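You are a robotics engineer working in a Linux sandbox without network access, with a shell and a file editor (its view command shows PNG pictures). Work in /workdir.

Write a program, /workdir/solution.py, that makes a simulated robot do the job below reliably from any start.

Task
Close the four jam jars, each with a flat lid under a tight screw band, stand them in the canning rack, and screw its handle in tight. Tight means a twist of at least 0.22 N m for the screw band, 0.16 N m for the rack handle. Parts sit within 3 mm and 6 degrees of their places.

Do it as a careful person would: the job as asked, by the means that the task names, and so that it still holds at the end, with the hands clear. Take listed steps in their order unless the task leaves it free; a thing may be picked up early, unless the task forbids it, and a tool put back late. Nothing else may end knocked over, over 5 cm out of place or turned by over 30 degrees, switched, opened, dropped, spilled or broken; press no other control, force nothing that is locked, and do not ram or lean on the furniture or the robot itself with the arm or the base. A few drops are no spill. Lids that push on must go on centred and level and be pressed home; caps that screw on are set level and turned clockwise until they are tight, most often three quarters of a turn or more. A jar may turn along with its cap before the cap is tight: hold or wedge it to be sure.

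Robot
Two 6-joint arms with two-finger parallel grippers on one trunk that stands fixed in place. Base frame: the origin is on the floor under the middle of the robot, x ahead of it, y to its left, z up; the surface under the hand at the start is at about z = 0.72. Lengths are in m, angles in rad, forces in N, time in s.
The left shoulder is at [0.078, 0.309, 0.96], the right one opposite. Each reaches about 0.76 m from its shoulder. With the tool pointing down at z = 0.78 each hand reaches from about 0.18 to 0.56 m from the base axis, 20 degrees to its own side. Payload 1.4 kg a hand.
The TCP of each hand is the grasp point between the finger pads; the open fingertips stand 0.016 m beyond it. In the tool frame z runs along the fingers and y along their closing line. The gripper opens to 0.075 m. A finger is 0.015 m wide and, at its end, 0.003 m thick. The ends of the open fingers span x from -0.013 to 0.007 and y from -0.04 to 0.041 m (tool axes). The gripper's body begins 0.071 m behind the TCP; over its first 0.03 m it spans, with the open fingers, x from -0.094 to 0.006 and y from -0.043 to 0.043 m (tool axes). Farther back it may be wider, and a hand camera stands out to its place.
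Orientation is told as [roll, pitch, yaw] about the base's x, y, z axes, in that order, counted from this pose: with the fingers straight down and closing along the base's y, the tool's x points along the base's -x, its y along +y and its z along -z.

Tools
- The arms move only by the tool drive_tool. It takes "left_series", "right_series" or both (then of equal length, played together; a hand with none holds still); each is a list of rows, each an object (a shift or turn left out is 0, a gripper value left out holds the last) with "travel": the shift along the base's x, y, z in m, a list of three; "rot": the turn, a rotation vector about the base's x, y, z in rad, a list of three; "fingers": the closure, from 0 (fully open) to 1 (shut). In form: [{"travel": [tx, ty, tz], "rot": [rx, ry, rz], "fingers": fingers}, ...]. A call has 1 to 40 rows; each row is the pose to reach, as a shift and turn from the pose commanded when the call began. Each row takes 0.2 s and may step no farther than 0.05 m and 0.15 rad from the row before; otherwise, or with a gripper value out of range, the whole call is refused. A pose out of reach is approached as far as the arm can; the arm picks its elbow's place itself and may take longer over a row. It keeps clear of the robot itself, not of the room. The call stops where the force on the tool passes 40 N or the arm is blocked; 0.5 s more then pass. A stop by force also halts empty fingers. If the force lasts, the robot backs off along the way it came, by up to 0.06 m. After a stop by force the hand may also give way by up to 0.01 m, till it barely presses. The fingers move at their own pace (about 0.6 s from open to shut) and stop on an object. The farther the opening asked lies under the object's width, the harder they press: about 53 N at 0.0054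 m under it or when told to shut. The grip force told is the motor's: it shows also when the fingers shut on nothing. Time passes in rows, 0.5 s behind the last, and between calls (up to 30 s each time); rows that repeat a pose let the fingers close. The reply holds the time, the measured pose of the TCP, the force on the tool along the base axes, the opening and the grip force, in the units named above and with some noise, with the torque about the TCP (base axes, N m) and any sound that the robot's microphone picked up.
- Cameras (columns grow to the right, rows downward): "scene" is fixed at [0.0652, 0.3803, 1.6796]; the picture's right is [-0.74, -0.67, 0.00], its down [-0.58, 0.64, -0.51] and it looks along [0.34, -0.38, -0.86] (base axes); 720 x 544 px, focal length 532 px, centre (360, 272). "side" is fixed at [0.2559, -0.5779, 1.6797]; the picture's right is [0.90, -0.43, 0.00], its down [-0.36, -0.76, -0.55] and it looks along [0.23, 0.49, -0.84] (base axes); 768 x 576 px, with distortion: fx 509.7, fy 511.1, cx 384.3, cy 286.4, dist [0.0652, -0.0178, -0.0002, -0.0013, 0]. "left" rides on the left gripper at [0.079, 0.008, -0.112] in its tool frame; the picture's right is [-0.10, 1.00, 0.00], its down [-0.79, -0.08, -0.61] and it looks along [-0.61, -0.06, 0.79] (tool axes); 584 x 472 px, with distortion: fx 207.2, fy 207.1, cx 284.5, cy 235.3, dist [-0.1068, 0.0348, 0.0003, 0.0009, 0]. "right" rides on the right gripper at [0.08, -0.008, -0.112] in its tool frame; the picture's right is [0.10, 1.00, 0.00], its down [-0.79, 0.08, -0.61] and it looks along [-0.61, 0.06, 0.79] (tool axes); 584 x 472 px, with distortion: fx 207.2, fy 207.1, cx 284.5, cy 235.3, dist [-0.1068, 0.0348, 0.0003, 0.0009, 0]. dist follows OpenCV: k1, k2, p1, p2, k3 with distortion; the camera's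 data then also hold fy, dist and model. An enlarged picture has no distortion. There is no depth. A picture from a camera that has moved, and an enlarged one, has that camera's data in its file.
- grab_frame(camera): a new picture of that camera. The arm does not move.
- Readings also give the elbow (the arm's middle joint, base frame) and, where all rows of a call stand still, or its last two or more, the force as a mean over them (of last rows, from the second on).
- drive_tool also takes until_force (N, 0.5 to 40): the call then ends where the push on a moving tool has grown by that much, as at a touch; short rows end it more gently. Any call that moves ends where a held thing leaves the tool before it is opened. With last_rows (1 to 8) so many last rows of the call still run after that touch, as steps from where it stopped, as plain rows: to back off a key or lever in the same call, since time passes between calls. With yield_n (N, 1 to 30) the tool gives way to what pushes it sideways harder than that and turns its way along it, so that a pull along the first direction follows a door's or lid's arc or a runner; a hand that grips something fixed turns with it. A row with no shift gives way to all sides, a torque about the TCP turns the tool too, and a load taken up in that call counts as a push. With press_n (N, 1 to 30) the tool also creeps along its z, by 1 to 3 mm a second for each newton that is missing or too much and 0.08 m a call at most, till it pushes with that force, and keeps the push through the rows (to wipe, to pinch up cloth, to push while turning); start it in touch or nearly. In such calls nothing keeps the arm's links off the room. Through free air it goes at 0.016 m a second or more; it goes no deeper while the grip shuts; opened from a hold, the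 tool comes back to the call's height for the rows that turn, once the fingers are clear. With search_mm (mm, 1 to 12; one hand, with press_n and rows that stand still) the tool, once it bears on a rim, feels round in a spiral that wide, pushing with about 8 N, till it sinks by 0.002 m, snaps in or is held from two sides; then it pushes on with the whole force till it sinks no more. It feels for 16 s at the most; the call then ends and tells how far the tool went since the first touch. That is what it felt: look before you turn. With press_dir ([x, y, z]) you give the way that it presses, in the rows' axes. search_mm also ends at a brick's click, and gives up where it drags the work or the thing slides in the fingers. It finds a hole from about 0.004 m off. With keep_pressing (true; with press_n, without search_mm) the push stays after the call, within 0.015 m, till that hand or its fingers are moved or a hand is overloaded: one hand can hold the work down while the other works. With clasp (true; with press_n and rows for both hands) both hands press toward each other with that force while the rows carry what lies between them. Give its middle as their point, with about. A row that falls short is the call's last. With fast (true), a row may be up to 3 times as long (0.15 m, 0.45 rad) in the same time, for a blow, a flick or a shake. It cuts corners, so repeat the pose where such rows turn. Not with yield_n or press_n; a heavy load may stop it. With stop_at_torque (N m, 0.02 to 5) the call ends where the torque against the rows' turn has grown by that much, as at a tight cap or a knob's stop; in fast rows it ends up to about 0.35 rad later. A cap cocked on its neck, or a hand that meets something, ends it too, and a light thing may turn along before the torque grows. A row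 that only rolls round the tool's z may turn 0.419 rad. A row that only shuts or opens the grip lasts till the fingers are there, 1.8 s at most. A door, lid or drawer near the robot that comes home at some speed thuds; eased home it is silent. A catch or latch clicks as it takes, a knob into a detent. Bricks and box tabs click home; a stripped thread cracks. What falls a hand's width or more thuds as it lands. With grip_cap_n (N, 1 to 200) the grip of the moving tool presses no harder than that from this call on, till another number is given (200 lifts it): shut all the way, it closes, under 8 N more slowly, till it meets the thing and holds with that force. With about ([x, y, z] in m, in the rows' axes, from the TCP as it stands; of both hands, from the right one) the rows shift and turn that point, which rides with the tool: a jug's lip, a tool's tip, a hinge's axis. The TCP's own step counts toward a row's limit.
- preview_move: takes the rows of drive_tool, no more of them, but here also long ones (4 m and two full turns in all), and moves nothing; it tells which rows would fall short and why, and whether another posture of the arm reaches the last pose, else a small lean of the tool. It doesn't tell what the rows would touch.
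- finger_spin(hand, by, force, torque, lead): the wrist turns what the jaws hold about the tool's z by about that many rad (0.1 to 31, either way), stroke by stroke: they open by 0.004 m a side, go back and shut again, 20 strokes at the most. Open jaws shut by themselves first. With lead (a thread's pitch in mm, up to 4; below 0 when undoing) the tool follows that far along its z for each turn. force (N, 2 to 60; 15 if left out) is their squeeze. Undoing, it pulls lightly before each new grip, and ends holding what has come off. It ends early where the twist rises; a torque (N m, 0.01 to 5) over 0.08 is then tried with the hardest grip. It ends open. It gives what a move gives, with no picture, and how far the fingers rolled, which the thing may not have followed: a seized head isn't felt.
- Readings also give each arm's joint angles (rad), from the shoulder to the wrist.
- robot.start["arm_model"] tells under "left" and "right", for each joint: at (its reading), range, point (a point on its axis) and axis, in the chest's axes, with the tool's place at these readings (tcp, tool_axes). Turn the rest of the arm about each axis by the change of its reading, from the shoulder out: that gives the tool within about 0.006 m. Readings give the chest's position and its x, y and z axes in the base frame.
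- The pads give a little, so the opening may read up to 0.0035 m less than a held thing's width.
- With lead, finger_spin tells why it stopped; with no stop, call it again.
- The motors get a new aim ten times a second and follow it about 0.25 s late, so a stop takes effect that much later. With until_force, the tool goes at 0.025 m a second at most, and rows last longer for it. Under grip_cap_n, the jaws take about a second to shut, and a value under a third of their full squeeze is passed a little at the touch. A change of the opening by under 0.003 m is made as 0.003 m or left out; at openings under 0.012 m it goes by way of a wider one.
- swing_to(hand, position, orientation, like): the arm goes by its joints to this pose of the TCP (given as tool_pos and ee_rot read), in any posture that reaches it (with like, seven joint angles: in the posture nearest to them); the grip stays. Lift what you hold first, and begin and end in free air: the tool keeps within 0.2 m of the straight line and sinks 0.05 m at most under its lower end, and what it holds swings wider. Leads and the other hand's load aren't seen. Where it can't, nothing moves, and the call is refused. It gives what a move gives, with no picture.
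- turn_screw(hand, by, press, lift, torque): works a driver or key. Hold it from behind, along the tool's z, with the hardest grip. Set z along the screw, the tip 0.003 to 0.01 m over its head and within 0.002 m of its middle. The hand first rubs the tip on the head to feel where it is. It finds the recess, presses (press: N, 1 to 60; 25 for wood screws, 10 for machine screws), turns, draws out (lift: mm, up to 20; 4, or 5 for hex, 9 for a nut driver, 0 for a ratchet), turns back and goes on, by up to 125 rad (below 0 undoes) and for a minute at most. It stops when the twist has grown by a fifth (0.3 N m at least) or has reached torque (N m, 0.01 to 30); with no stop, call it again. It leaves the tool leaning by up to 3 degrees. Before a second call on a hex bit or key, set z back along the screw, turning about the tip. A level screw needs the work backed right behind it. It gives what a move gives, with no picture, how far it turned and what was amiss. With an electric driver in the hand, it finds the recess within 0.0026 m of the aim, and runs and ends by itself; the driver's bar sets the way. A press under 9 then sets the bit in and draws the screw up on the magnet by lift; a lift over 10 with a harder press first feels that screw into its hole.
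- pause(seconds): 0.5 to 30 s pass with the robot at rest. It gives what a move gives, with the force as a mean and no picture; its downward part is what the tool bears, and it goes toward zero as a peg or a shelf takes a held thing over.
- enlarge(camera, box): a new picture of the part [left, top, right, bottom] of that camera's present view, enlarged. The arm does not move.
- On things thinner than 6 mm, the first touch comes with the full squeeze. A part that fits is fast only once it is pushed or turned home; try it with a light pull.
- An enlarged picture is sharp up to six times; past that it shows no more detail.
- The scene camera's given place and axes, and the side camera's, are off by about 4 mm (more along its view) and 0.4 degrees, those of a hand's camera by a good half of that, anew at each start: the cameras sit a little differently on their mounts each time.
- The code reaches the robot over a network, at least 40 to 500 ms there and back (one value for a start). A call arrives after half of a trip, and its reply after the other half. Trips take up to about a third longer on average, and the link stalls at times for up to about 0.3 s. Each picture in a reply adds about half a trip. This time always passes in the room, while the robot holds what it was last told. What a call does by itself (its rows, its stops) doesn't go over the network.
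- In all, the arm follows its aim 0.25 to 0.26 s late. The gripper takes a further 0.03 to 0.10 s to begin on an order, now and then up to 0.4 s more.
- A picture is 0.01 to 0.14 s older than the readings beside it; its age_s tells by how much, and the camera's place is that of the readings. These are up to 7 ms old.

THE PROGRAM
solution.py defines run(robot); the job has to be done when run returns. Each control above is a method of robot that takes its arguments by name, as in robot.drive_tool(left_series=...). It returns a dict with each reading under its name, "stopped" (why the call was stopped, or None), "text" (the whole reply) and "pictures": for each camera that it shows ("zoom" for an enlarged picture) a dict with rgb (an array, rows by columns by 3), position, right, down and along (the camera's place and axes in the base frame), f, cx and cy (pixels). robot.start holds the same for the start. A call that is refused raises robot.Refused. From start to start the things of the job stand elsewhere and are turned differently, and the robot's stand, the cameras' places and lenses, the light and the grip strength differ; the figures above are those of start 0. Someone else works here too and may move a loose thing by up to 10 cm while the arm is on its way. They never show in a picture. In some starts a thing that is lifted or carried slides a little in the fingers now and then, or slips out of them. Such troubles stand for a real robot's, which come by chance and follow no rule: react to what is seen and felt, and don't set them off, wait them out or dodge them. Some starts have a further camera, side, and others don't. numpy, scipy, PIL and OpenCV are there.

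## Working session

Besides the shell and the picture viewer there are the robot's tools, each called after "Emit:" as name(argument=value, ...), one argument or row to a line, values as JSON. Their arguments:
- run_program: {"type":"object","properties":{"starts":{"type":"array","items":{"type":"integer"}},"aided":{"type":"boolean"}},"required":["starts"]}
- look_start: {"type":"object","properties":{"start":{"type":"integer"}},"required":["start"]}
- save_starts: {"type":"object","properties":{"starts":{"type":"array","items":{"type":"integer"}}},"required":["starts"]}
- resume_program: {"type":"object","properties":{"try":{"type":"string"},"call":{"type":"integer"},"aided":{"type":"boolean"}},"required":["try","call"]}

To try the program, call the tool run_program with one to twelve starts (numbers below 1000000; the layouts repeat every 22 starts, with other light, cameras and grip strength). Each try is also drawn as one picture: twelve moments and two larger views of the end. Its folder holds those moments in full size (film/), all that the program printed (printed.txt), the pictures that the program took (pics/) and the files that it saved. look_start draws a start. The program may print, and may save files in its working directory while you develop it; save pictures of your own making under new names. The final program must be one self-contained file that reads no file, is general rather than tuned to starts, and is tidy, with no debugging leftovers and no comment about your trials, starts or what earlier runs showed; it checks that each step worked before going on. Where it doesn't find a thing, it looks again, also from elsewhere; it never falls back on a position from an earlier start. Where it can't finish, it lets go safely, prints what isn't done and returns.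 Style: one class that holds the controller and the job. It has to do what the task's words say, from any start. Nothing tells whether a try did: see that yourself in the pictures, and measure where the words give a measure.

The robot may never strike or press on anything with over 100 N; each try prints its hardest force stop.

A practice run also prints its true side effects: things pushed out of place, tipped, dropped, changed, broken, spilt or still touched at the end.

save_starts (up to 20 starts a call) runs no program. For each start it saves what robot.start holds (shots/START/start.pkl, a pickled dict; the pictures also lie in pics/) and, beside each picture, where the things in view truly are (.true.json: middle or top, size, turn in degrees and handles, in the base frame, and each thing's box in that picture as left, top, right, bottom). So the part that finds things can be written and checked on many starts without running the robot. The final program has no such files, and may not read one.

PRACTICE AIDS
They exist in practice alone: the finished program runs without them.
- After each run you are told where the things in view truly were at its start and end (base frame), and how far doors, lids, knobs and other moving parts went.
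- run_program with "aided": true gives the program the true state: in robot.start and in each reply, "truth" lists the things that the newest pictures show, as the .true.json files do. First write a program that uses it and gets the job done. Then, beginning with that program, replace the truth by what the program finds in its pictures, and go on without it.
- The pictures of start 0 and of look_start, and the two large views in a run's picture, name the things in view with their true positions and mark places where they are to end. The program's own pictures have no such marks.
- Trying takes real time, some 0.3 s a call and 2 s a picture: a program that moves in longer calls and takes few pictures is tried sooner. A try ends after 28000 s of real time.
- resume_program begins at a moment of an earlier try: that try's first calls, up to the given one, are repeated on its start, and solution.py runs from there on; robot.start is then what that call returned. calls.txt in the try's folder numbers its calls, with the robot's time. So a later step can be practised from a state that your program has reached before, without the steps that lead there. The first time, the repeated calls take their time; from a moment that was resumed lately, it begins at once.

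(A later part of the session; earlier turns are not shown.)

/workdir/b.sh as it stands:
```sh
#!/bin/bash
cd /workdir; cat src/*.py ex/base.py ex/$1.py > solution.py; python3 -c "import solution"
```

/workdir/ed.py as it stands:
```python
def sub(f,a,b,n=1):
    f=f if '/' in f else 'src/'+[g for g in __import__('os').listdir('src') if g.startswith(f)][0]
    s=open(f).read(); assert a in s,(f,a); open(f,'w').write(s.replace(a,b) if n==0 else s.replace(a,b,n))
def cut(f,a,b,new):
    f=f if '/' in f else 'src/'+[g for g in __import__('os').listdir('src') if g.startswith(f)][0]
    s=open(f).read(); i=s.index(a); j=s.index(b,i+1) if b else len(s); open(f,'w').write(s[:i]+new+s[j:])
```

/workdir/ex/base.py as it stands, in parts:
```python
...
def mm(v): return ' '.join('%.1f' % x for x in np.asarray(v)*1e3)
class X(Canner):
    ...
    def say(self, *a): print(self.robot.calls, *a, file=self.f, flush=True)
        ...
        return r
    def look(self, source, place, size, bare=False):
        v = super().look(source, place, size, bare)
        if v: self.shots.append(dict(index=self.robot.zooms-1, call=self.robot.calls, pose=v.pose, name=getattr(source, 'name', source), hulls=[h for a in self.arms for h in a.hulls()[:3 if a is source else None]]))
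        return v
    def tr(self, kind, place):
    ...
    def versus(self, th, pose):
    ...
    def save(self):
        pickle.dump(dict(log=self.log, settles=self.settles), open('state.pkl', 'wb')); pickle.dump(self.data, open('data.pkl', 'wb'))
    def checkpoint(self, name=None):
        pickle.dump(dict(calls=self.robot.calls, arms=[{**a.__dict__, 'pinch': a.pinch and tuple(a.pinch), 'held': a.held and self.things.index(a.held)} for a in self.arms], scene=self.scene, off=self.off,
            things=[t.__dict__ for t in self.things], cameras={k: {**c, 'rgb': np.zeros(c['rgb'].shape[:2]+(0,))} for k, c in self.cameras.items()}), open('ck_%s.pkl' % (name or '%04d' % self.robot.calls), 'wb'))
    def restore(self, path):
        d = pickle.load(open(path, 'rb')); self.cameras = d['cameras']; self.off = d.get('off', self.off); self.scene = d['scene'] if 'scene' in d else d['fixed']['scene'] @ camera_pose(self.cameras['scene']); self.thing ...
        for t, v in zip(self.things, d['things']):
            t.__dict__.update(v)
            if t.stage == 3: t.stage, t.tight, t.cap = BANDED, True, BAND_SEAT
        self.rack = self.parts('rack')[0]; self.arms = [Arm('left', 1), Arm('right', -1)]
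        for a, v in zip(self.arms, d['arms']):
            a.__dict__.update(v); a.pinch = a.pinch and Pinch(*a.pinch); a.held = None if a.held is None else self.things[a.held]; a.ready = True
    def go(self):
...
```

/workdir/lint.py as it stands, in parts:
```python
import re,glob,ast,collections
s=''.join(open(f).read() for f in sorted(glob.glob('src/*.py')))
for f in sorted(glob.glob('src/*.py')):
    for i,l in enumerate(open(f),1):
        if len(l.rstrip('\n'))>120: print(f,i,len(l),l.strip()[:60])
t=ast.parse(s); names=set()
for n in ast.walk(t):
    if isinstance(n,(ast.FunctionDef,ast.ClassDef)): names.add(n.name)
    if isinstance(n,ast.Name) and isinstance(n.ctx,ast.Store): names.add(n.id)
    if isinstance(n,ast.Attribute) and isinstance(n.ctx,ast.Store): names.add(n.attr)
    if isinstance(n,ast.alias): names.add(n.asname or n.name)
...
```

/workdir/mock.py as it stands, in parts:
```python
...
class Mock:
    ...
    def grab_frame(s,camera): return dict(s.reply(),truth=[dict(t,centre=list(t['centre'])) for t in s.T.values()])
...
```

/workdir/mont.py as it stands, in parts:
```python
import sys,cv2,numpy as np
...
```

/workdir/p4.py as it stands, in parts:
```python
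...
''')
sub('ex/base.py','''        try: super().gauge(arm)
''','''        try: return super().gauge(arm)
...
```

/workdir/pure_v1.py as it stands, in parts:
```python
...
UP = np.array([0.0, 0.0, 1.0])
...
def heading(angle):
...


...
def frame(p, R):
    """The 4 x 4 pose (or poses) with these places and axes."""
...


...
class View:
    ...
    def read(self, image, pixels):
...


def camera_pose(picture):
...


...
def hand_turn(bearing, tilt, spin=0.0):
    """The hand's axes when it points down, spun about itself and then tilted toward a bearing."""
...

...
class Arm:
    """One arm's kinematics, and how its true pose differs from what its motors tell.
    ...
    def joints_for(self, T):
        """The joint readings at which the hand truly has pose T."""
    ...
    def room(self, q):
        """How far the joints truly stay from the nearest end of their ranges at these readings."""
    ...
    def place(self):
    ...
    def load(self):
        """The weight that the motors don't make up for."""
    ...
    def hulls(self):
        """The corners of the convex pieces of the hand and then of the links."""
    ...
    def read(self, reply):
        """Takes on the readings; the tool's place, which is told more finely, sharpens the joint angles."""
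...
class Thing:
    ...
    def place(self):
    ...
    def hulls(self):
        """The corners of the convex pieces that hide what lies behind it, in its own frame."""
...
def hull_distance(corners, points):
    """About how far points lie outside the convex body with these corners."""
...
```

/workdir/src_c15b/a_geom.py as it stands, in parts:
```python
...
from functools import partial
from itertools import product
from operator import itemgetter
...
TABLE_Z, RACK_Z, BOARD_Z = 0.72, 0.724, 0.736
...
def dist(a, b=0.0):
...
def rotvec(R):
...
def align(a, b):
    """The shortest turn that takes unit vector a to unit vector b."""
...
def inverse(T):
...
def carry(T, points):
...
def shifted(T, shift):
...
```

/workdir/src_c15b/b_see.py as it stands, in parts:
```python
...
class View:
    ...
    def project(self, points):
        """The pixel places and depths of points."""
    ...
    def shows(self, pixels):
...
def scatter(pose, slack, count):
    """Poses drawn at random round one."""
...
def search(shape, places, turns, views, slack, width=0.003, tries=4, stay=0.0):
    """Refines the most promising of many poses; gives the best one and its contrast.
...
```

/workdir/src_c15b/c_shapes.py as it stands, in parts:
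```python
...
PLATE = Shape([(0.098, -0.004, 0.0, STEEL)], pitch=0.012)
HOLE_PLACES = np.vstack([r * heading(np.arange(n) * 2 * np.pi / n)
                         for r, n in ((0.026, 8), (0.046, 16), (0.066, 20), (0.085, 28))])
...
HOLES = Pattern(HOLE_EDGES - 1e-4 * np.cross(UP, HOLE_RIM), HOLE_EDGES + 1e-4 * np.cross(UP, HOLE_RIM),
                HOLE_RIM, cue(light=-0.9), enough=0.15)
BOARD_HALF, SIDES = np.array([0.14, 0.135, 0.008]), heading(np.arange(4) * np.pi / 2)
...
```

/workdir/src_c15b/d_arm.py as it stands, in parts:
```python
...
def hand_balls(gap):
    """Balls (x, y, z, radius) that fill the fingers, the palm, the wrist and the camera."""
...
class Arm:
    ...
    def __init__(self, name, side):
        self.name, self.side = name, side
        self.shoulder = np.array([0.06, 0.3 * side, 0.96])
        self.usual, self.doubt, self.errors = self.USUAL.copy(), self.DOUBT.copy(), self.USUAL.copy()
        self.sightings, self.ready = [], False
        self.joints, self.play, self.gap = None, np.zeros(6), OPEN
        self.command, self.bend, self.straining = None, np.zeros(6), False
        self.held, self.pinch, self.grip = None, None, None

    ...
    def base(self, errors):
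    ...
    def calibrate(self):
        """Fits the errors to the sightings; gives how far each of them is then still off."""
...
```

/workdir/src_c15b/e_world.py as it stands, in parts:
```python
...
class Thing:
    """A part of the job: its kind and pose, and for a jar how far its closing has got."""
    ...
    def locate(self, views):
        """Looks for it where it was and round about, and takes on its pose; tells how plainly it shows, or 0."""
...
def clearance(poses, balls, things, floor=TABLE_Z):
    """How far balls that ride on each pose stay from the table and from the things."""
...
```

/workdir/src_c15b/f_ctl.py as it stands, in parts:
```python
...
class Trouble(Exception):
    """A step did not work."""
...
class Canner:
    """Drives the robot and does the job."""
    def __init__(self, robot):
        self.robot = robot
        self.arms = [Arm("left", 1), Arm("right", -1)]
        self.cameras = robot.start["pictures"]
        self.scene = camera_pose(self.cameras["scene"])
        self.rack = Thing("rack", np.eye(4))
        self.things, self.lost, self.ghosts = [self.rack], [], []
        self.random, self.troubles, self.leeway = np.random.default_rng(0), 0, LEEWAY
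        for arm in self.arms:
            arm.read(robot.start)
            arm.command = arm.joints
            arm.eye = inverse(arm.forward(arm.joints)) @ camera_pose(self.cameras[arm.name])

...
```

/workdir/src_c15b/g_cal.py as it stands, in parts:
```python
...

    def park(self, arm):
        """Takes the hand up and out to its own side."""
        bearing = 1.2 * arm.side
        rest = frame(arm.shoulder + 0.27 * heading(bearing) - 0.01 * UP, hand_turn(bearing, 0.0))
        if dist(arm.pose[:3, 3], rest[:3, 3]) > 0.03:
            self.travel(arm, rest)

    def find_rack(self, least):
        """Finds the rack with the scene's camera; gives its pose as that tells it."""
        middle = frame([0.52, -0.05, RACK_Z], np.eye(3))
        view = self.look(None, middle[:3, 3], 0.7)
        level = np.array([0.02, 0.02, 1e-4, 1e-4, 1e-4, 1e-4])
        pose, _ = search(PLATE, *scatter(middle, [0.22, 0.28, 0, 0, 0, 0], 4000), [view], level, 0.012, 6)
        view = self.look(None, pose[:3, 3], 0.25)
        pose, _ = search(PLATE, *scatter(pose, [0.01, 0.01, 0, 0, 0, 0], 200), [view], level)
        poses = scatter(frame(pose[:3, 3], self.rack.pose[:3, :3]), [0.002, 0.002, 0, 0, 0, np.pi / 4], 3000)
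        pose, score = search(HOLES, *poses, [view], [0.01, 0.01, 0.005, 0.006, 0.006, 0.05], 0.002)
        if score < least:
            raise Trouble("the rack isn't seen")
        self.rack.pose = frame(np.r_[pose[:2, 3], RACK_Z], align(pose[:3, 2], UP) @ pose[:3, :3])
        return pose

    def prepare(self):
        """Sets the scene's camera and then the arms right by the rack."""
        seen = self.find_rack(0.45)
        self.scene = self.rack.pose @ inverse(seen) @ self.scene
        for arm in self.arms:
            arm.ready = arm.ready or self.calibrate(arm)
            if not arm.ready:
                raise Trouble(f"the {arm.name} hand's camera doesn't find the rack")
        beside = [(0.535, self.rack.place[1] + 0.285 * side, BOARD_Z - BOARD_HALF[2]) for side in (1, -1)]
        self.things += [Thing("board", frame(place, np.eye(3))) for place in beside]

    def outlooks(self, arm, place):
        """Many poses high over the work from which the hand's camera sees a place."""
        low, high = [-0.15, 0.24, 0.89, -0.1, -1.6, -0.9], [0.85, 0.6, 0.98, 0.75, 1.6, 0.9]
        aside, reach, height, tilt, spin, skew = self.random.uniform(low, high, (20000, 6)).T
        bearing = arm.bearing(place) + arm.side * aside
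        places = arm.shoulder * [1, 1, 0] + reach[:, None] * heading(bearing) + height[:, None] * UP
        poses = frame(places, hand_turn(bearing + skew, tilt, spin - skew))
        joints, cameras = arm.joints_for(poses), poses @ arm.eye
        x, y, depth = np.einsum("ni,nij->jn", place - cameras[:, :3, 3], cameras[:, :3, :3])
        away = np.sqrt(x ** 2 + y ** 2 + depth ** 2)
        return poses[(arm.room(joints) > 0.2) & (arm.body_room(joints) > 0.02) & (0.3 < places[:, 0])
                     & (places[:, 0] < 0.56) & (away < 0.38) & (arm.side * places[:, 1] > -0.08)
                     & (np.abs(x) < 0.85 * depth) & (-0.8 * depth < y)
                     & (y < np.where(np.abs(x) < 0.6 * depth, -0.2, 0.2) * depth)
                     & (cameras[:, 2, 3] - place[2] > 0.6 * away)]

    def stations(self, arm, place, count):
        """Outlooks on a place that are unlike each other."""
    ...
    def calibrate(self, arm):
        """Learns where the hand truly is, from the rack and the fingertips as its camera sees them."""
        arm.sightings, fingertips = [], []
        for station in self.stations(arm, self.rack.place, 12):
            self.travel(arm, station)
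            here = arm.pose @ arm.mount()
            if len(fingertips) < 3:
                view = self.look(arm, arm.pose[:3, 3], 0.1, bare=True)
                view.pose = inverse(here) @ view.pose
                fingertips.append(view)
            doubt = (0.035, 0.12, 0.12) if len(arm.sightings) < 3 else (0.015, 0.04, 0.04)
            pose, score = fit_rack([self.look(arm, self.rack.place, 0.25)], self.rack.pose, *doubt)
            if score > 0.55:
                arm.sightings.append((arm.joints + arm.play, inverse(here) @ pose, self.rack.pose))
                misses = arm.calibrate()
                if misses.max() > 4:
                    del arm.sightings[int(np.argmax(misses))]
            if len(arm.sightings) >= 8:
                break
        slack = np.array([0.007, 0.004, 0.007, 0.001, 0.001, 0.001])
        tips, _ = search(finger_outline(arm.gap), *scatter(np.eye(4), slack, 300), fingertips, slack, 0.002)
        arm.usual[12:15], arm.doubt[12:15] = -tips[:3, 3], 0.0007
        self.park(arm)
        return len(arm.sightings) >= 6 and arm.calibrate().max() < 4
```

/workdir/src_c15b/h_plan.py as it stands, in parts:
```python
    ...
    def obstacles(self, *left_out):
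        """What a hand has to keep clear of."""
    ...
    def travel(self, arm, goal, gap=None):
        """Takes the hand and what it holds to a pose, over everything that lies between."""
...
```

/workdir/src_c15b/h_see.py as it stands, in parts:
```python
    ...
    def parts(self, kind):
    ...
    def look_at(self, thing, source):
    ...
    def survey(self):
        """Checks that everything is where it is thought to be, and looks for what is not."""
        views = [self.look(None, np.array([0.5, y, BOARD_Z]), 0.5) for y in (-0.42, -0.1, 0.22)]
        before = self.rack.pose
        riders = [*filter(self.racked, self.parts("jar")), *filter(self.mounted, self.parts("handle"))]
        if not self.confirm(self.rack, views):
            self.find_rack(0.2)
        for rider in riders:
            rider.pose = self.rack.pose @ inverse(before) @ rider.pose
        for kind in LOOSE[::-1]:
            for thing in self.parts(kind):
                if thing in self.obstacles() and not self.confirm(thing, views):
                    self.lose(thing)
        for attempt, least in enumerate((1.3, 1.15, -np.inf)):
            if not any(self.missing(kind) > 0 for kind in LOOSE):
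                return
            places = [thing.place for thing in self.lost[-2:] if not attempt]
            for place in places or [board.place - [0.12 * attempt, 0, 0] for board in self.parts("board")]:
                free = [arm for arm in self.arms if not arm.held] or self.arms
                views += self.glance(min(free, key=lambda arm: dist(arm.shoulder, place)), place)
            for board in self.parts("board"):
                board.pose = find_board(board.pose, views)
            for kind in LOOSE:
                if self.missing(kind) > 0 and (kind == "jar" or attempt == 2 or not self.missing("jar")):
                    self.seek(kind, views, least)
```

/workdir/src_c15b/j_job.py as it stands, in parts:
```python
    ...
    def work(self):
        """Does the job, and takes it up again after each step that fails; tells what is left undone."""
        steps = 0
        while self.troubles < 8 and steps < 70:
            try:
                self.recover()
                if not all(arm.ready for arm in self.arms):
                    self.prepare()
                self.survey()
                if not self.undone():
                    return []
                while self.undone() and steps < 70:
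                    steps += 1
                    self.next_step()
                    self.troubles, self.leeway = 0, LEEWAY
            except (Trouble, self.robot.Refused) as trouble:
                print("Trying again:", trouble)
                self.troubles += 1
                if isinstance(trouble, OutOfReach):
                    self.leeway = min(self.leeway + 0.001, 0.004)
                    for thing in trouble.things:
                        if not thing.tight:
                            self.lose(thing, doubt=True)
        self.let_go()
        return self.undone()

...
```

```bash
cd /workdir && export OMP_NUM_THREADS=1 && cat > t101.py <<'E'
import glob, json, re, numpy as np, sys
exec(open('pure_v1.py').read())
x, y = np.meshgrid(np.linspace(.33, .66, 12), np.linspace(-.24, .08, 12))
P = np.stack([x, y, .724+0*x], -1).reshape(-1, 3)
def hidden(arm, eye, bearing, reach, tilt, up=-.01):
    b = bearing*arm.side
    arm.joints = arm.joints_for(frame(arm.shoulder+reach*heading(b)+up*UP, hand_turn(b, tilt)))
    rays = P+np.linspace(0, 1, 90)[:, None, None]*(eye-P)
    return (np.min([hull_distance(h, rays) for h in arm.hulls()], (0, 1)) < 0).mean()
a = Arm('left', 1)
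eyes = [np.array(e) for e in ([-.86, 1.18, 2.23], [-.82, 1.31, 2.18], [-.5, 1.5, 2.18], [-1.1, 1., 2.18], [-.1, .55, 1.5], [.1, .7, 1.45])]
for b in (1.2, 1.0, .8, .6, .4):
    for r, t, u in ((.27, 0, -.01), (.4, .2, -.01), (.45, .3, -.01), (.5, .4, -.01), (.45, .2, -.06), (.5, .3, -.06)):
        h = [hidden(a, e, b, r, t, u) for e in eyes]
        print((b, r, t, u), np.round(h, 2), a.joints.round(2), a.room(a.joints).round(2), a.place.round(2))
E
python3 t101.py; ls runs | grep start114; grep -n "lies where" -B3 -A3 runs/040_start246/printed.txt
```

```text
(1.2, 0.27, 0, -0.01) [0.59 0.81 0.7  0.23 0.9  0.29] [-1.19  0.16  1.77  1.21  1.59  0.01] 0.21 [0.16 0.55 0.95]
(1.2, 0.4, 0.2, -0.01) [0.28 0.49 0.61 0.05 0.08 0.26] [-1.19  0.48  1.33  1.13  1.59  0.  ] 0.21 [0.2  0.67 0.95]
(1.2, 0.45, 0.3, -0.01) [0.15 0.37 0.46 0.   0.   0.16] [-1.19  0.59  1.15  1.09  1.59  0.  ] 0.21 [0.22 0.72 0.95]
(1.2, 0.5, 0.4, -0.01) [0.04 0.25 0.32 0.   0.   0.06] [-1.19  0.73  0.95  1.06  1.59 -0.  ] 0.21 [0.24 0.77 0.95]
(1.2, 0.45, 0.2, -0.06) [0.06 0.25 0.31 0.   0.   0.04] [-1.2   0.71  1.16  1.07  1.59  0.  ] 0.2 [0.22 0.72 0.9 ]
(1.2, 0.5, 0.3, -0.06) [0.01 0.11 0.17 0.   0.   0.  ] [-1.2   0.85  0.92  1.06  1.59 -0.  ] 0.2 [0.24 0.77 0.9 ]
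(1.0, 0.27, 0, -0.01) [0.59 0.78 0.87 0.24 0.96 0.8 ] [-0.99  0.17  1.77  1.21  1.59  0.01] 0.33 [0.21 0.53 0.95]
(1.0, 0.4, 0.2, -0.01) [0.3  0.51 0.79 0.06 0.15 0.78] [-0.99  0.48  1.33  1.13  1.59  0.  ] 0.41 [0.28 0.64 0.95]
(1.0, 0.45, 0.3, -0.01) [0.21 0.4  0.64 0.   0.   0.62] [-0.99  0.6   1.16  1.09  1.59  0.  ] 0.41 [0.3  0.68 0.95]
(1.0, 0.5, 0.4, -0.01) [0.08 0.28 0.48 0.   0.   0.31] [-1.    0.73  0.95  1.05  1.59 -0.  ] 0.4 [0.33 0.72 0.95]
(1.0, 0.45, 0.2, -0.06) [0.08 0.3  0.47 0.   0.   0.29] [-1.    0.71  1.16  1.07  1.59  0.  ] 0.4 [0.3  0.68 0.9 ]
(1.0, 0.5, 0.3, -0.06) [0.03 0.17 0.3  0.   0.   0.1 ] [-1.    0.85  0.93  1.06  1.59 -0.  ] 0.4 [0.33 0.72 0.9 ]
(0.8, 0.27, 0, -0.01) [0.58 0.77 0.94 0.24 0.94 1.  ] [-0.79  0.17  1.77  1.21  1.58  0.01] 0.33 [0.25 0.49 0.95]
(0.8, 0.4, 0.2, -0.01) [0.32 0.54 0.88 0.1  0.27 1.  ] [-0.8   0.49  1.33  1.13  1.58  0.  ] 0.41 [0.34 0.59 0.95]
(0.8, 0.45, 0.3, -0.01) [0.24 0.44 0.77 0.04 0.07 0.96] [-0.8   0.6   1.16  1.09  1.58  0.  ] 0.45 [0.37 0.62 0.95]
(0.8, 0.5, 0.4, -0.01) [0.15 0.33 0.61 0.   0.   0.72] [-0.8   0.73  0.95  1.05  1.58 -0.  ] 0.47 [0.41 0.66 0.95]
(0.8, 0.45, 0.2, -0.06) [0.15 0.35 0.61 0.   0.   0.69] [-0.8   0.72  1.16  1.07  1.58  0.  ] 0.47 [0.37 0.62 0.9 ]
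(0.8, 0.5, 0.3, -0.06) [0.08 0.25 0.44 0.   0.   0.37] [-0.8   0.85  0.93  1.06  1.58 -0.  ] 0.45 [0.41 0.66 0.9 ]
(0.6, 0.27, 0, -0.01) [0.6  0.76 0.9  0.25 0.94 1.  ] [-0.6   0.17  1.77  1.21  1.58  0.  ] 0.33 [0.28 0.45 0.95]
(0.6, 0.4, 0.2, -0.01) [0.38 0.59 0.89 0.13 0.38 1.  ] [-0.6   0.49  1.33  1.13  1.58  0.  ] 0.41 [0.39 0.53 0.95]
(0.6, 0.45, 0.3, -0.01) [0.29 0.49 0.82 0.08 0.21 1.  ] [-0.6   0.6   1.16  1.09  1.58  0.  ] 0.45 [0.43 0.55 0.95]
(0.6, 0.5, 0.4, -0.01) [0.22 0.4  0.74 0.04 0.03 0.99] [-0.6   0.73  0.95  1.05  1.58 -0.  ] 0.47 [0.47 0.58 0.95]
(0.6, 0.45, 0.2, -0.06) [0.24 0.41 0.74 0.06 0.06 0.98] [-0.6   0.72  1.16  1.07  1.58  0.  ] 0.47 [0.43 0.55 0.9 ]
(0.6, 0.5, 0.3, -0.06) [0.15 0.33 0.56 0.   0.   0.65] [-0.6   0.85  0.93  1.06  1.58 -0.  ] 0.45 [0.47 0.58 0.9 ]
(0.4, 0.27, 0, -0.01) [0.6  0.76 0.86 0.28 0.95 1.  ] [-0.4   0.17  1.77  1.21  1.58  0.  ] 0.33 [0.31 0.41 0.95]
(0.4, 0.4, 0.2, -0.01) [0.44 0.58 0.83 0.17 0.51 0.96] [-0.4   0.49  1.33  1.13  1.58  0.  ] 0.41 [0.43 0.46 0.95]
(0.4, 0.45, 0.3, -0.01) [0.36 0.54 0.79 0.12 0.35 1.  ] [-0.4   0.6   1.16  1.09  1.58  0.  ] 0.45 [0.47 0.48 0.95]
(0.4, 0.5, 0.4, -0.01) [0.29 0.48 0.76 0.09 0.21 1.  ] [-0.4   0.74  0.95  1.05  1.58 -0.  ] 0.47 [0.52 0.49 0.95]
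(0.4, 0.45, 0.2, -0.06) [0.3  0.48 0.78 0.1  0.23 1.  ] [-0.4   0.72  1.16  1.07  1.58  0.  ] 0.47 [0.47 0.48 0.9 ]
(0.4, 0.5, 0.3, -0.06) [0.24 0.4  0.69 0.07 0.1  0.97] [-0.4   0.86  0.93  1.06  1.58 -0.  ] 0.45 [0.52 0.49 0.9 ]
029_start114
1:Trying again: something lies where the jar is to go
2-Done.
```

```bash
cd /workdir && for s in 243 244 245 246 247 250 251 252; do echo $s $(grep pause runs/040_start$s/calls.txt | awk '{printf "%s ", $1}'); done; n=$(grep pause runs/040_start246/calls.txt | sed -n 3p | awk '{print $1}'); sed -n "$((n-14)),$((n+22))p" runs/040_start246/calls.txt; ls runs/040_start246/pics | grep png | tr '\n' ' ' | head -c 1500
```

```text
243 1 2 698 701 715 716 987 988
244 1 2 197 198 982 983
245 1 2 603 604 691 694 709 710 991 992
246 1 2 138 140 1012 1013
247 1 2 132 135 1131 1132
250 1 2 57 58 1045 1046
251 1 2 144 147 964 965
252 1 2 99 102 982 983
124 274.2 s drive_tool
125 276.4 s drive_tool
126 277.2 s swing_to
127 282.7 s drive_tool
128 283.7 s swing_to
129 283.8 s enlarge
130 286.7 s drive_tool
131 288.2 s drive_tool
132 290.0 s drive_tool
133 296.9 s drive_tool
134 297.7 s swing_to
135 297.8 s enlarge
136 300.9 s drive_tool
137 303.8 s drive_tool
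138 304.9 s pause
139 307.7 s drive_tool
140 308.8 s pause
141 314.3 s drive_tool
142 315.1 s swing_to
143 315.2 s enlarge
144 315.4 s enlarge
145 315.6 s enlarge
146 326.7 s drive_tool
147 329.0 s drive_tool
148 329.8 s swing_to
149 329.9 s enlarge
150 332.5 s drive_tool
151 334.6 s drive_tool
152 336.0 s drive_tool
153 338.2 s drive_tool
154 338.4 s enlarge
155 348.2 s drive_tool
156 349.6 s drive_tool
157 350.4 s swing_to
158 356.7 s drive_tool
159 357.5 s swing_to
160 357.6 s enlarge
000_left.png 000_right.png 000_scene.png 000_side.png 009_zoom.png 010_zoom.png 014_zoom.png 015_zoom.png 019_zoom.png 020_zoom.png 025_zoom.png 026_zoom.png 031_zoom.png 035_zoom.png 039_zoom.png 044_zoom.png 049_zoom.png 057_zoom.png 058_zoom.png 062_zoom.png 063_zoom.png 068_zoom.png 069_zoom.png 073_zoom.png 078_zoom.png 082_zoom.png 087_zoom.png 091_zoom.png 094_zoom.png 095_zoom.png 096_zoom.png 1003_zoom.png 100_zoom.png 1028_zoom.png 103_zoom.png 1053_zoom.png 1077_zoom.png 1084_zoom.png 1085_zoom.png 1086_zoom.png 109_zoom.png 113_zoom.png 119_zoom.png 128_zoom.png 134_zoom.png 137_zoom.png 144_zoom.png 150_zoom.png 157_zoom.png 164_zoom.png 173_zoom.png 174_zoom.png 175_zoom.png 180_zoom.png 185_zoom.png 192_zoom.png 195_zoom.png 203_zoom.png 209_zoom.png 212_zoom.png 219_zoom.png 224_zoom.png 227_zoom.png 235_zoom.png 241_zoom.png 244_zoom.png 256_zoom.png 261_zoom.png 264_zoom.png 271_zoom.png 276_zoom.png 281_zoom.png 288_zoom.png 289_zoom.png 294_zoom.png 297_zoom.png 304_zoom.png 305_zoom.png 314_zoom.png 319_zoom.png 322_zoom.png 336_zoom.png 350_zoom.png 363_zoom.png 371_zoom.png 385_zoom.png 390_zoom.png 395_zoom.png 403_zoom.png 404_zoom.png 410_zoom.png 413_zoom.png 420_zoom.png 421_zoom.png 426_zoom.png 430_zoom.png 434_zoom.png 449_zoom.png 462_zoom.png 476_zoom.png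 483_zoom.png 498_zoom.png 503_zoom.png 507_zoom.png 513_zoom.png 514_zoom.png 521_zoom.png 524_zoom.png 530_zoom.png 531_zoom.png 535_zoom.png 539_zoom.png 548_zoom.png 551_zoom.png 566_zoom.
```

```bash
cd /workdir && P=runs/040_start246/pics; python3 mont.py v/a.png 3 520 $P/144_zoom.png $P/150_zoom.png $P/157_zoom.png $P/164_zoom.png $P/174_zoom.png $P/175_zoom.png
```

```text
(no output)
```

View /workdir/v/a.png

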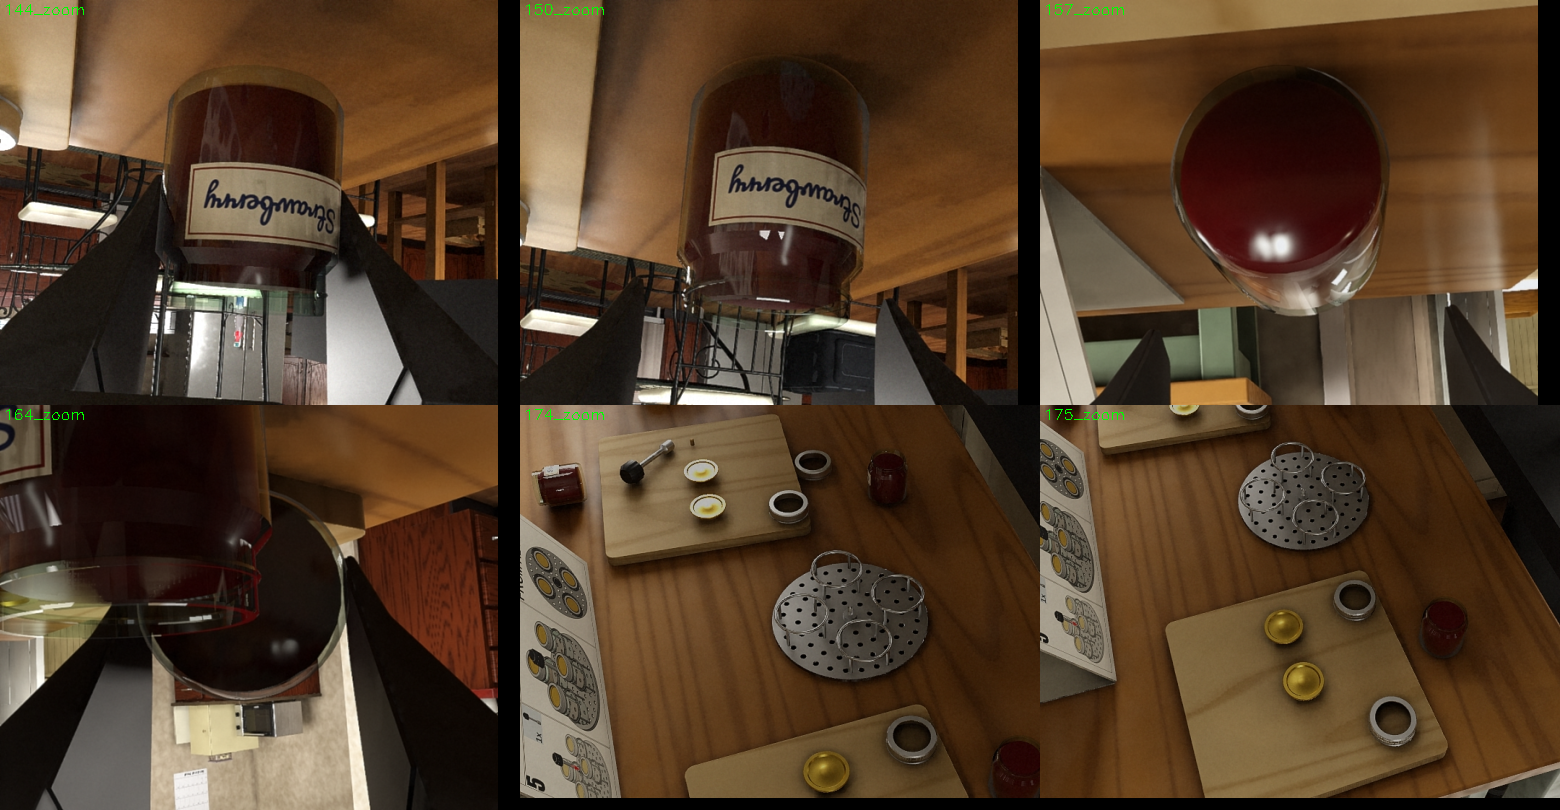

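```bash
cd /workdir && export OMP_NUM_THREADS=1 && P=runs/040_start246/pics; for n in 144 150 157 164 175; do cat $P/${n}_zoom.json; echo; done; cat > t102.py <<'E'
import json, numpy as np, cv2
exec(open('pure_v1.py').read())
P = 'runs/040_start246/pics/'
c = json.load(open(P+'175_zoom.json')); T = camera_pose(c); im = cv2.imread(P+'175_zoom.png'); s = im.shape[1]/520
def at(u, v, z):
    d = T[:3, :3] @ [(u*s-c['cx'])/c['f'], (v*s-c['cy'])/c['f'], 1]; return T[:3, 3]+d*(z-T[2, 3])/d[2]
print('jar', at(1445-1040, 612-405, .778), 'rack', at(1304-1040, 501-405, .724))
eye = frame([0.079, 0.008, -0.112], np.column_stack([[-0.10, 1, 0], [-.79, -.08, -.61], [-.61, -.06, .79]]))
for n in (144, 150, 157, 164):
    c2 = json.load(open(P+'%d_zoom.json' % n)); print(n, camera_pose(c2)[:3, 3], camera_pose(c2)[:3, 2].round(2))
E
python3 t102.py; python3 mont.py v/a.png 3 520 $P/137_zoom.png $P/134_zoom.png $P/173_zoom.png $P/180_zoom.png $P/185_zoom.png $P/192_zoom.png
```

```text
{"position": [0.3748, 0.0829, 0.8145], "right": [-0.9089, -0.4168, -0.0149], "down": [-0.0632, 0.1022, 0.9927], "along": [-0.4123, 0.9032, -0.1192], "f": 526.3, "cx": 289.9, "cy": 282.5, "age_s": 0.108}
{"position": [0.3773, 0.0847, 0.8173], "right": [-0.908, -0.4183, -0.0207], "down": [-0.0711, 0.1055, 0.9918], "along": [-0.4128, 0.9021, -0.1255], "f": 550.0, "cx": 283.2, "cy": 409.4, "age_s": 0.092}
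{"position": [0.5512, 0.2515, 0.8151], "right": [0.0452, 0.9948, 0.0911], "down": [0.1078, -0.0956, 0.9896], "along": [0.9932, -0.0349, -0.1116], "f": 662.5, "cx": 331.4, "cy": 447.9, "age_s": 0.08}
{"position": [0.2227, 0.1705, 0.8025], "right": [-0.6086, 0.7841, 0.1223], "down": [0.1973, 0.0002, 0.9803], "along": [0.7686, 0.6207, -0.1549], "f": 640.2, "cx": 308.7, "cy": 260.8, "age_s": 0.102}
{"position": [0.616, 0.651, 1.5672], "right": [-0.965, 0.2622, 0.0], "down": [0.1956, 0.7199, -0.666], "along": [-0.1746, -0.6427, -0.7459], "f": 1021.7, "cx": 361.2, "cy": 121.2, "age_s": 0.103}
jar [0.30962581 0.21198385 0.778     ] rack [ 0.41854925 -0.0576341   0.724     ]
144 [0.3748 0.0829 0.8145] [-0.41  0.9  -0.12]
150 [0.3773 0.0847 0.8173] [-0.41  0.9  -0.13]
157 [0.5512 0.2515 0.8151] [ 0.99 -0.03 -0.11]
164 [0.2227 0.1705 0.8025] [ 0.77  0.62 -0.15]
```

View /workdir/v/a.png

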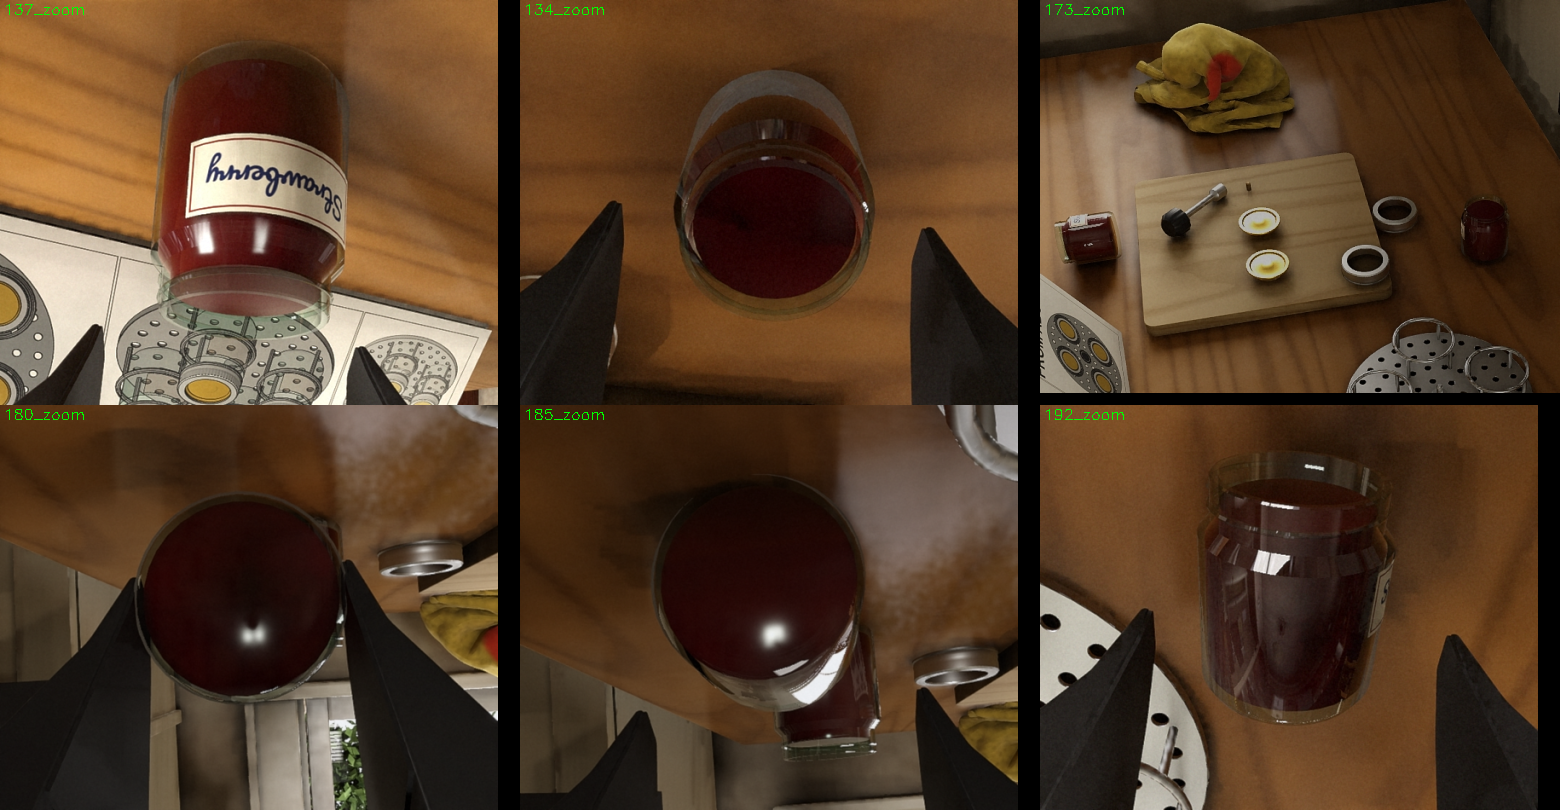

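```bash
cd /workdir && export OMP_NUM_THREADS=1 && python3 - <<'E'
from ed import *
sub('a_g','from itertools import product','from itertools import cycle, product')
sub('f_c','''        self.scene = camera_pose(self.cameras["scene"])
''','''        self.watches = cycle(product((0.0, 0.2), [name for name in ("scene", "side") if name in self.cameras]))
        self.change_watch()
''')
sub('f_c','''        self.things, self.lost, self.ghosts = [self.rack], [], []
''','''        self.things, self.lost, self.ghosts, self.ready = [self.rack], [], [], False
''')
sub('f_c','''    def look(self, source, place, size, bare=False):
        """An enlarged picture, so high round a place, from an arm's camera or with None from the scene's."""
        name, pose, told = "scene", self.scene, camera_pose(self.cameras["scene"])
''','''    def change_watch(self):
        """Goes on to another fixed camera, or to another stretch by which the arm on its side makes way for it."""
        self.stretch, self.watch = next(self.watches)
        self.watch_pose = camera_pose(self.cameras[self.watch])

    def look(self, source, place, size, bare=False):
        """An enlarged picture, so high round a place, from an arm's camera or with None from the fixed one."""
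        name, pose, told = self.watch, self.watch_pose, camera_pose(self.cameras[self.watch])
''')
sub('d_a','''        self.sightings, self.ready = [], False
''','''        self.sightings = []
''')
cut('g_c','    def park(','    def outlooks(','''    def park(self, arm):
        """Takes the hand up and out to its own side."""
        bearing, stretch = 1.2 * arm.side, self.stretch * (arm.side * self.watch_pose[1, 3] > 0)
        rest = frame(arm.shoulder + (0.27 + stretch) * heading(bearing) - 0.01 * UP, hand_turn(bearing, 1.75 * stretch))
        if dist(arm.pose[:3, 3], rest[:3, 3]) > 0.03:
            self.travel(arm, rest)

    def find_rack(self, source, least, share=0.0):
        """Finds the rack anywhere on the table, with at least such a share in view; gives its pose as it was seen."""
        middle = frame([0.52, -0.05, RACK_Z], np.eye(3))
        view = self.look(source, middle[:3, 3], 0.7)
        level = np.array([0.02, 0.02, 1e-4, 1e-4, 1e-4, 1e-4])
        pose, _ = search(PLATE, *scatter(middle, [0.22, 0.28, 0, 0, 0, 0], 4000), [view], level, 0.012, 6)
        view = self.look(source, pose[:3, 3], 0.25)
        pose, _ = search(PLATE, *scatter(pose, [0.01, 0.01, 0, 0, 0, 0], 200), [view], level)
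        poses = scatter(frame(pose[:3, 3], self.rack.pose[:3, :3]), [0.002, 0.002, 0, 0, 0, np.pi / 4], 3000)
        pose, score = search(HOLES, *poses, [view], [0.01, 0.01, 0.005, 0.006, 0.006, 0.05], 0.002)
        if score < least or view.shows(view.project(carry(pose, HOLE_PLACES))[0]).mean() < share:
            raise Trouble("the rack isn't seen")
        self.rack.pose = frame(np.r_[pose[:2, 3], RACK_Z], align(pose[:3, 2], UP) @ pose[:3, :3])
        return pose

    def follow_rack(self):
        """Finds the rack anew with the fixed camera, or else with a hand's."""
        with suppress(Trouble):
            return self.find_rack(None, 0.2)
        arm = self.arms[self.troubles % 2]
        for station in self.stations(arm, self.rack.place, 1):
            self.travel(arm, station)
        self.find_rack(arm, 0.2)
        return self.park(arm)

    def prepare(self):
        """Sets a fixed camera and then the arms right by the rack."""
        try:
            seen = self.find_rack(None, 0.45, 0.7 - 0.1 * self.troubles)
        except Trouble:
            self.change_watch()
            raise
        self.watch_pose = self.rack.pose @ inverse(seen) @ self.watch_pose
        for arm in self.arms:
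            if not self.calibrate(arm):
                raise Trouble(f"the {arm.name} hand's camera doesn't find the rack")
        beside = [(0.535, self.rack.place[1] + 0.285 * side, BOARD_Z - BOARD_HALF[2]) for side in (1, -1)]
        self.things += [Thing("board", frame(place, np.eye(3))) for place in beside]
        self.ready = True

''')
sub('h_s','self.find_rack(0.2)','self.follow_rack()')
sub('j_j','if not all(arm.ready for arm in self.arms):','if not self.ready:')
sub('ex/base.py','scene=self.scene','scene=self.watch_pose')
sub('ex/base.py',"self.scene = d['scene']","self.ready = True; self.watch_pose = d['scene']")
sub('ex/base.py',"; a.ready = True","")
E
grep -n "scene\|ready" src/*.py ex/base.py mock.py | cut -c1-200; cat mock.py | head -60
```

```text
src/f_ctl.py:24:        self.watches = cycle(product((0.0, 0.2), [name for name in ("scene", "side") if name in self.cameras]))
src/f_ctl.py:27:        self.things, self.lost, self.ghosts, self.ready = [self.rack], [], [], False
src/g_cal.py:49:        self.ready = True
src/j_job.py:213:        ready = sorted(filter(self.on_bench, open_jars), key=lambda jar: -jar.stage)
src/j_job.py:217:            return ([(self.cover, jar) for jar in ready if ("lid", "band", None)[jar.stage] in held]
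src/j_job.py:218:                    + [(self.bench, jar) for jar in open_jars if jar not in ready]
src/j_job.py:219:                    + [(self.screw_on if jar.stage == BANDED else self.cover, jar) for jar in ready])
src/j_job.py:262:                if not self.ready:
ex/base.py:97:        pickle.dump(dict(calls=self.robot.calls, arms=[{**a.__dict__, 'pinch': a.pinch and tuple(a.pinch), 'held': a.held and self.things.index(a.held)} for a in self.arms], scene=self.w
ex/base.py:100:        d = pickle.load(open(path, 'rb')); self.cameras = d['cameras']; self.off = d.get('off', self.off); self.ready = True; self.watch_pose = d['scene'] if 'scene' in d else d['fixed'
mock.py:47:    def T(s): return s.robot.grab_frame('scene')['truth']
mock.py:62:        for a in s.arms: a.ready=True
# kinematic stand-in for the robot: catches crashes and refused calls; no pictures
import sys,numpy as np,importlib,dev
import solution as S
class Refused(Exception): pass
class Mock:
    Refused=Refused; mock=True
    def __init__(s,n):
        s.start=dev.start(n); s.T={}
        for k in (n,n%22,n%22+22):
            if k<40:
                for t in dev.truth(k):
                    if not any(o['name']==t['name'] and S.dist(o['centre'],t['centre'])<.02 for o in s.T.values()): s.T[len(s.T)]=t
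        s.arm={h:S.Arm(h,d) for h,d in(('left',1),('right',-1))}; s.P={}; s.gap={}; s.held={}; s.clock=0; s.n=0
        for h,a in s.arm.items(): a.read(s.start); s.P[h]=a.forward(a.joints); s.gap[h]=.075
    def bend(s,h):
        f=sys._getframe(2)
        while f and 'bends' not in f.f_locals: f=f.f_back
        return f.f_locals['bends'][-1] if f else s.b.get(h,0)
    b={}
    def true(s,h): a=s.arm[h]; return a.pose_at(a.backward(s.P[h]))
    def reply(s,stopped=None):
        r=dict(stopped=stopped,text='',clock=s.clock,pictures={}); s.n+=1
        for h,P in s.P.items():
            r.update({h+'_joint angles':np.insert(S.Arm(h,1 if h=='left' else -1).backward(P),2,0),h+'_tool_pos':P[:3,3],h+'_ee_rot':S.Rotation.from_matrix(P[:3,:3]@S.DOWN).as_euler('xyz'),h+'_finger_gap':s.gap[h],h+'_ft_force':[0.,0,0],h+'_ft_torque':[0.,0,0],h+'_gripper_force':0})
        return r
    def drive_tool(s,left_series=None,right_series=None,**o):
        for h,rows in(('left',left_series),('right',right_series)):
            if not rows: continue
            assert 1<=len(rows)<=40; P0=s.P[h]; prev=P0; a=s.arm[h]; q=a.backward(P0); s.cmd=getattr(s,'cmd',{}); C0=s.cmd.get(h,P0); prev=C0
            for r in rows:
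                C=S.frame(C0[:3,3]+r.get('travel',0),S.rot(r.get('rot',[0.,0,0]))@C0[:3,:3])
                if S.dist(C[:3,3],prev[:3,3])>.05 or S.dist(S.rotvec(C[:3,:3]@prev[:3,:3].T))>.15: raise Refused('step')
                prev=C; c=a.backward(C)
                if a.room(c)<0: print('OUT OF REACH',c.round(2))
                c=c-s.bend(h); q=np.clip(q,c-S.JOINT_DRAG,c+S.JOINT_DRAG); s.P[h]=a.forward(q); s.clock+=.2
                if 'fingers' in r: s.gap[h]=.075*(1-r['fingers']) or s.width
            s.b={**s.b,h:(lambda: s.bend(h))()}; s.cmd[h]=C; s.clock+=.5
        return s.reply()
    def swing_to(s,hand,position,orientation,like):
        s.cmd=getattr(s,'cmd',{}); C=S.frame(position,S.Rotation.from_euler('xyz',orientation).as_matrix()@S.DOWN); assert S.dist(C[:3,3],s.P[hand][:3,3])<.03; s.cmd[hand]=C; return s.reply()
    def pause(s,seconds): return s.reply()
    def grab_frame(s,camera): return dict(s.reply(),truth=[dict(t,centre=list(t['centre'])) for t in s.T.values()])
    def enlarge(s,camera,box):
        p=dict(s.start['pictures'][camera]); return dict(pictures={'zoom':p})
from solution import *
class M(Canner):
    def T(s): return s.robot.grab_frame('scene')['truth']
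    def conv(s,t):
        k='board' if 'board' in t['name'] else 'rack' if 'canning' in t['name'] else [k for k in LOOSE if k in t['name']][0]
        p=np.array(t['centre'],float); y=np.radians(t['yaw'])
        if k=='board': p[2]=.728; y+=np.pi/2
        if k=='rack': p[2]=RACK_Z
        for (x0,y0),b in {(.708,-.469):185,(.575,-.563):220,(.714,.245):5,(.757,-.403):-2,(.631,-.427):43,(.543,-.515):-78,(.732,.141):8,(.613,-.533):-95,(.536,-.419):-25,(.72,-.319):0,(.767,-.405):-2}.items():
            if dist(p[:2],(x0,y0))<.004: y=np.radians(b+90)
        p[0]+=s.DX
        return Thing(k,frame(p,rot(y*UP) if t['tilt']<2 else rot(np.radians(t['tilt'])*heading(np.float64(y)))))
    def prepare(s):
        s.things=[s.conv(t) for t in s.T()]; s.rack=s.parts('rack')[0]
        for t in s.things:
            if t.kind in LOOSE and t.axis[2]<.999 and (t.kind=='band' or s.edge):
```

```bash
cd /workdir && export OMP_NUM_THREADS=1 && python3 - <<'E'
from ed import *
sub('g_c','''                raise Trouble(f"the {arm.name} hand's camera doesn't find the rack")
''','''                raise Trouble(f"the {arm.name} hand's camera doesn't find the rack")
        before = self.rack.place
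        if not self.rack.locate([self.look_at(self.rack, None)]) or dist(self.rack.place, before) > 0.004:
            raise Trouble("the rack has been moved")
''')
sub('g_c','''        arm.sightings, fingertips = [], []
''','''        arm.errors, arm.sightings, fingertips = arm.usual.copy(), [], []
''')
sub('mock.py','for a in s.arms: a.ready=True','s.ready=True')
E
cat > ex/e50.py <<'E'

class Y(X):
    def go2(self):
        start = self.robot.start; far = dist(start['pictures']['scene']['position'], [.5, 0, .72]) > 2
        self.limit = 10**9
        if far and abs(start['pictures']['scene']['position'][1]-1.18) < .02:
            self.watches = cycle(product((0.0, 0.2), ['scene'])); self.change_watch(); self.say('no side')
        self.far = far
        try: self.work()
        except StopIteration: pass
        finally: self.save()
    def next_step(self):
        if self.far:
            self.say('watch', self.watch, self.stretch)
            for th in self.things:
                self.say('   ', th.kind, th.place.round(3), self.versus(th, th.pose) if th.kind != 'pedestal' else '')
            for k in (0, 1):
                good = self.rack.pose; self.rack.pose = shifted(good, [.06, -.05*(2*k-1), 0]); self.troubles = k
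                fr = Canner.find_rack
                def only_hand(source, *a):
                    if source is None: raise Trouble('blind')
                    return fr(self, source, *a)
                self.find_rack = only_hand; self.follow_rack(); del self.find_rack
                self.say('by hand', mm(self.rack.place-good[:3, 3]), np.degrees(rotvec(self.rack.pose[:3, :3] @ good[:3, :3].T)).round(2)); self.rack.pose = good
            raise StopIteration
        if self.robot.calls > 135: raise StopIteration
        super().next_step()
    def put(self, arm, goal, short=0.):
        self.say('put', arm.held.kind, goal[:3, 3].round(3), goal[:3, 2].round(2), [(j.place.round(3), j is arm.held) for j in self.parts('jar')]); self.checkpoint('put%d' % self.robot.calls)
        try: return super().put(arm, goal, short)
        finally:
            self.say('  hand', arm.place.round(3), arm.pose[:3, 2].round(2), 'free', clearance(arm.pose[None], hand_balls(arm.gap), self.obstacles()), [(t['name'], t['centre']) for t in self.robot.r.grab_frame(camera='scene')['truth'] if 'jam jar' in t['name'] and 'board' not in t['name']])
def run(robot): Y(robot).go2()
E
python3 lint.py; ./b.sh go && (timeout 560 python3 mock.py 4 2>&1 | tail -3); ./b.sh e50
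```

```text
once: []
2080 lines
l [(-144, 33, '56/44'), (-70, 32, '63/41')] stroke 20 l [(-74, 32, '63/42'), (-165, 31, '57/39')] == mock 4 ["2 jars aren't in the rack", "the handle isn't screwed in tight"] calls 1488 clock 3449 cpu 43
Traceback (most recent call last):
  File "<stdin>", line 11, in <module>
  File "/workdir/ed.py", line 2, in sub
    f=f if '/' in f else 'src/'+[g for g in __import__('os').listdir('src') if g.startswith(f)][0]
                                ~~~~~~~~~~~~~~~~~~~~~~~~~~~~~~~~~~~~~~~~~~~~~~~~~~~~~~~~~~~~~~~^^^
IndexError: list index out of range
```

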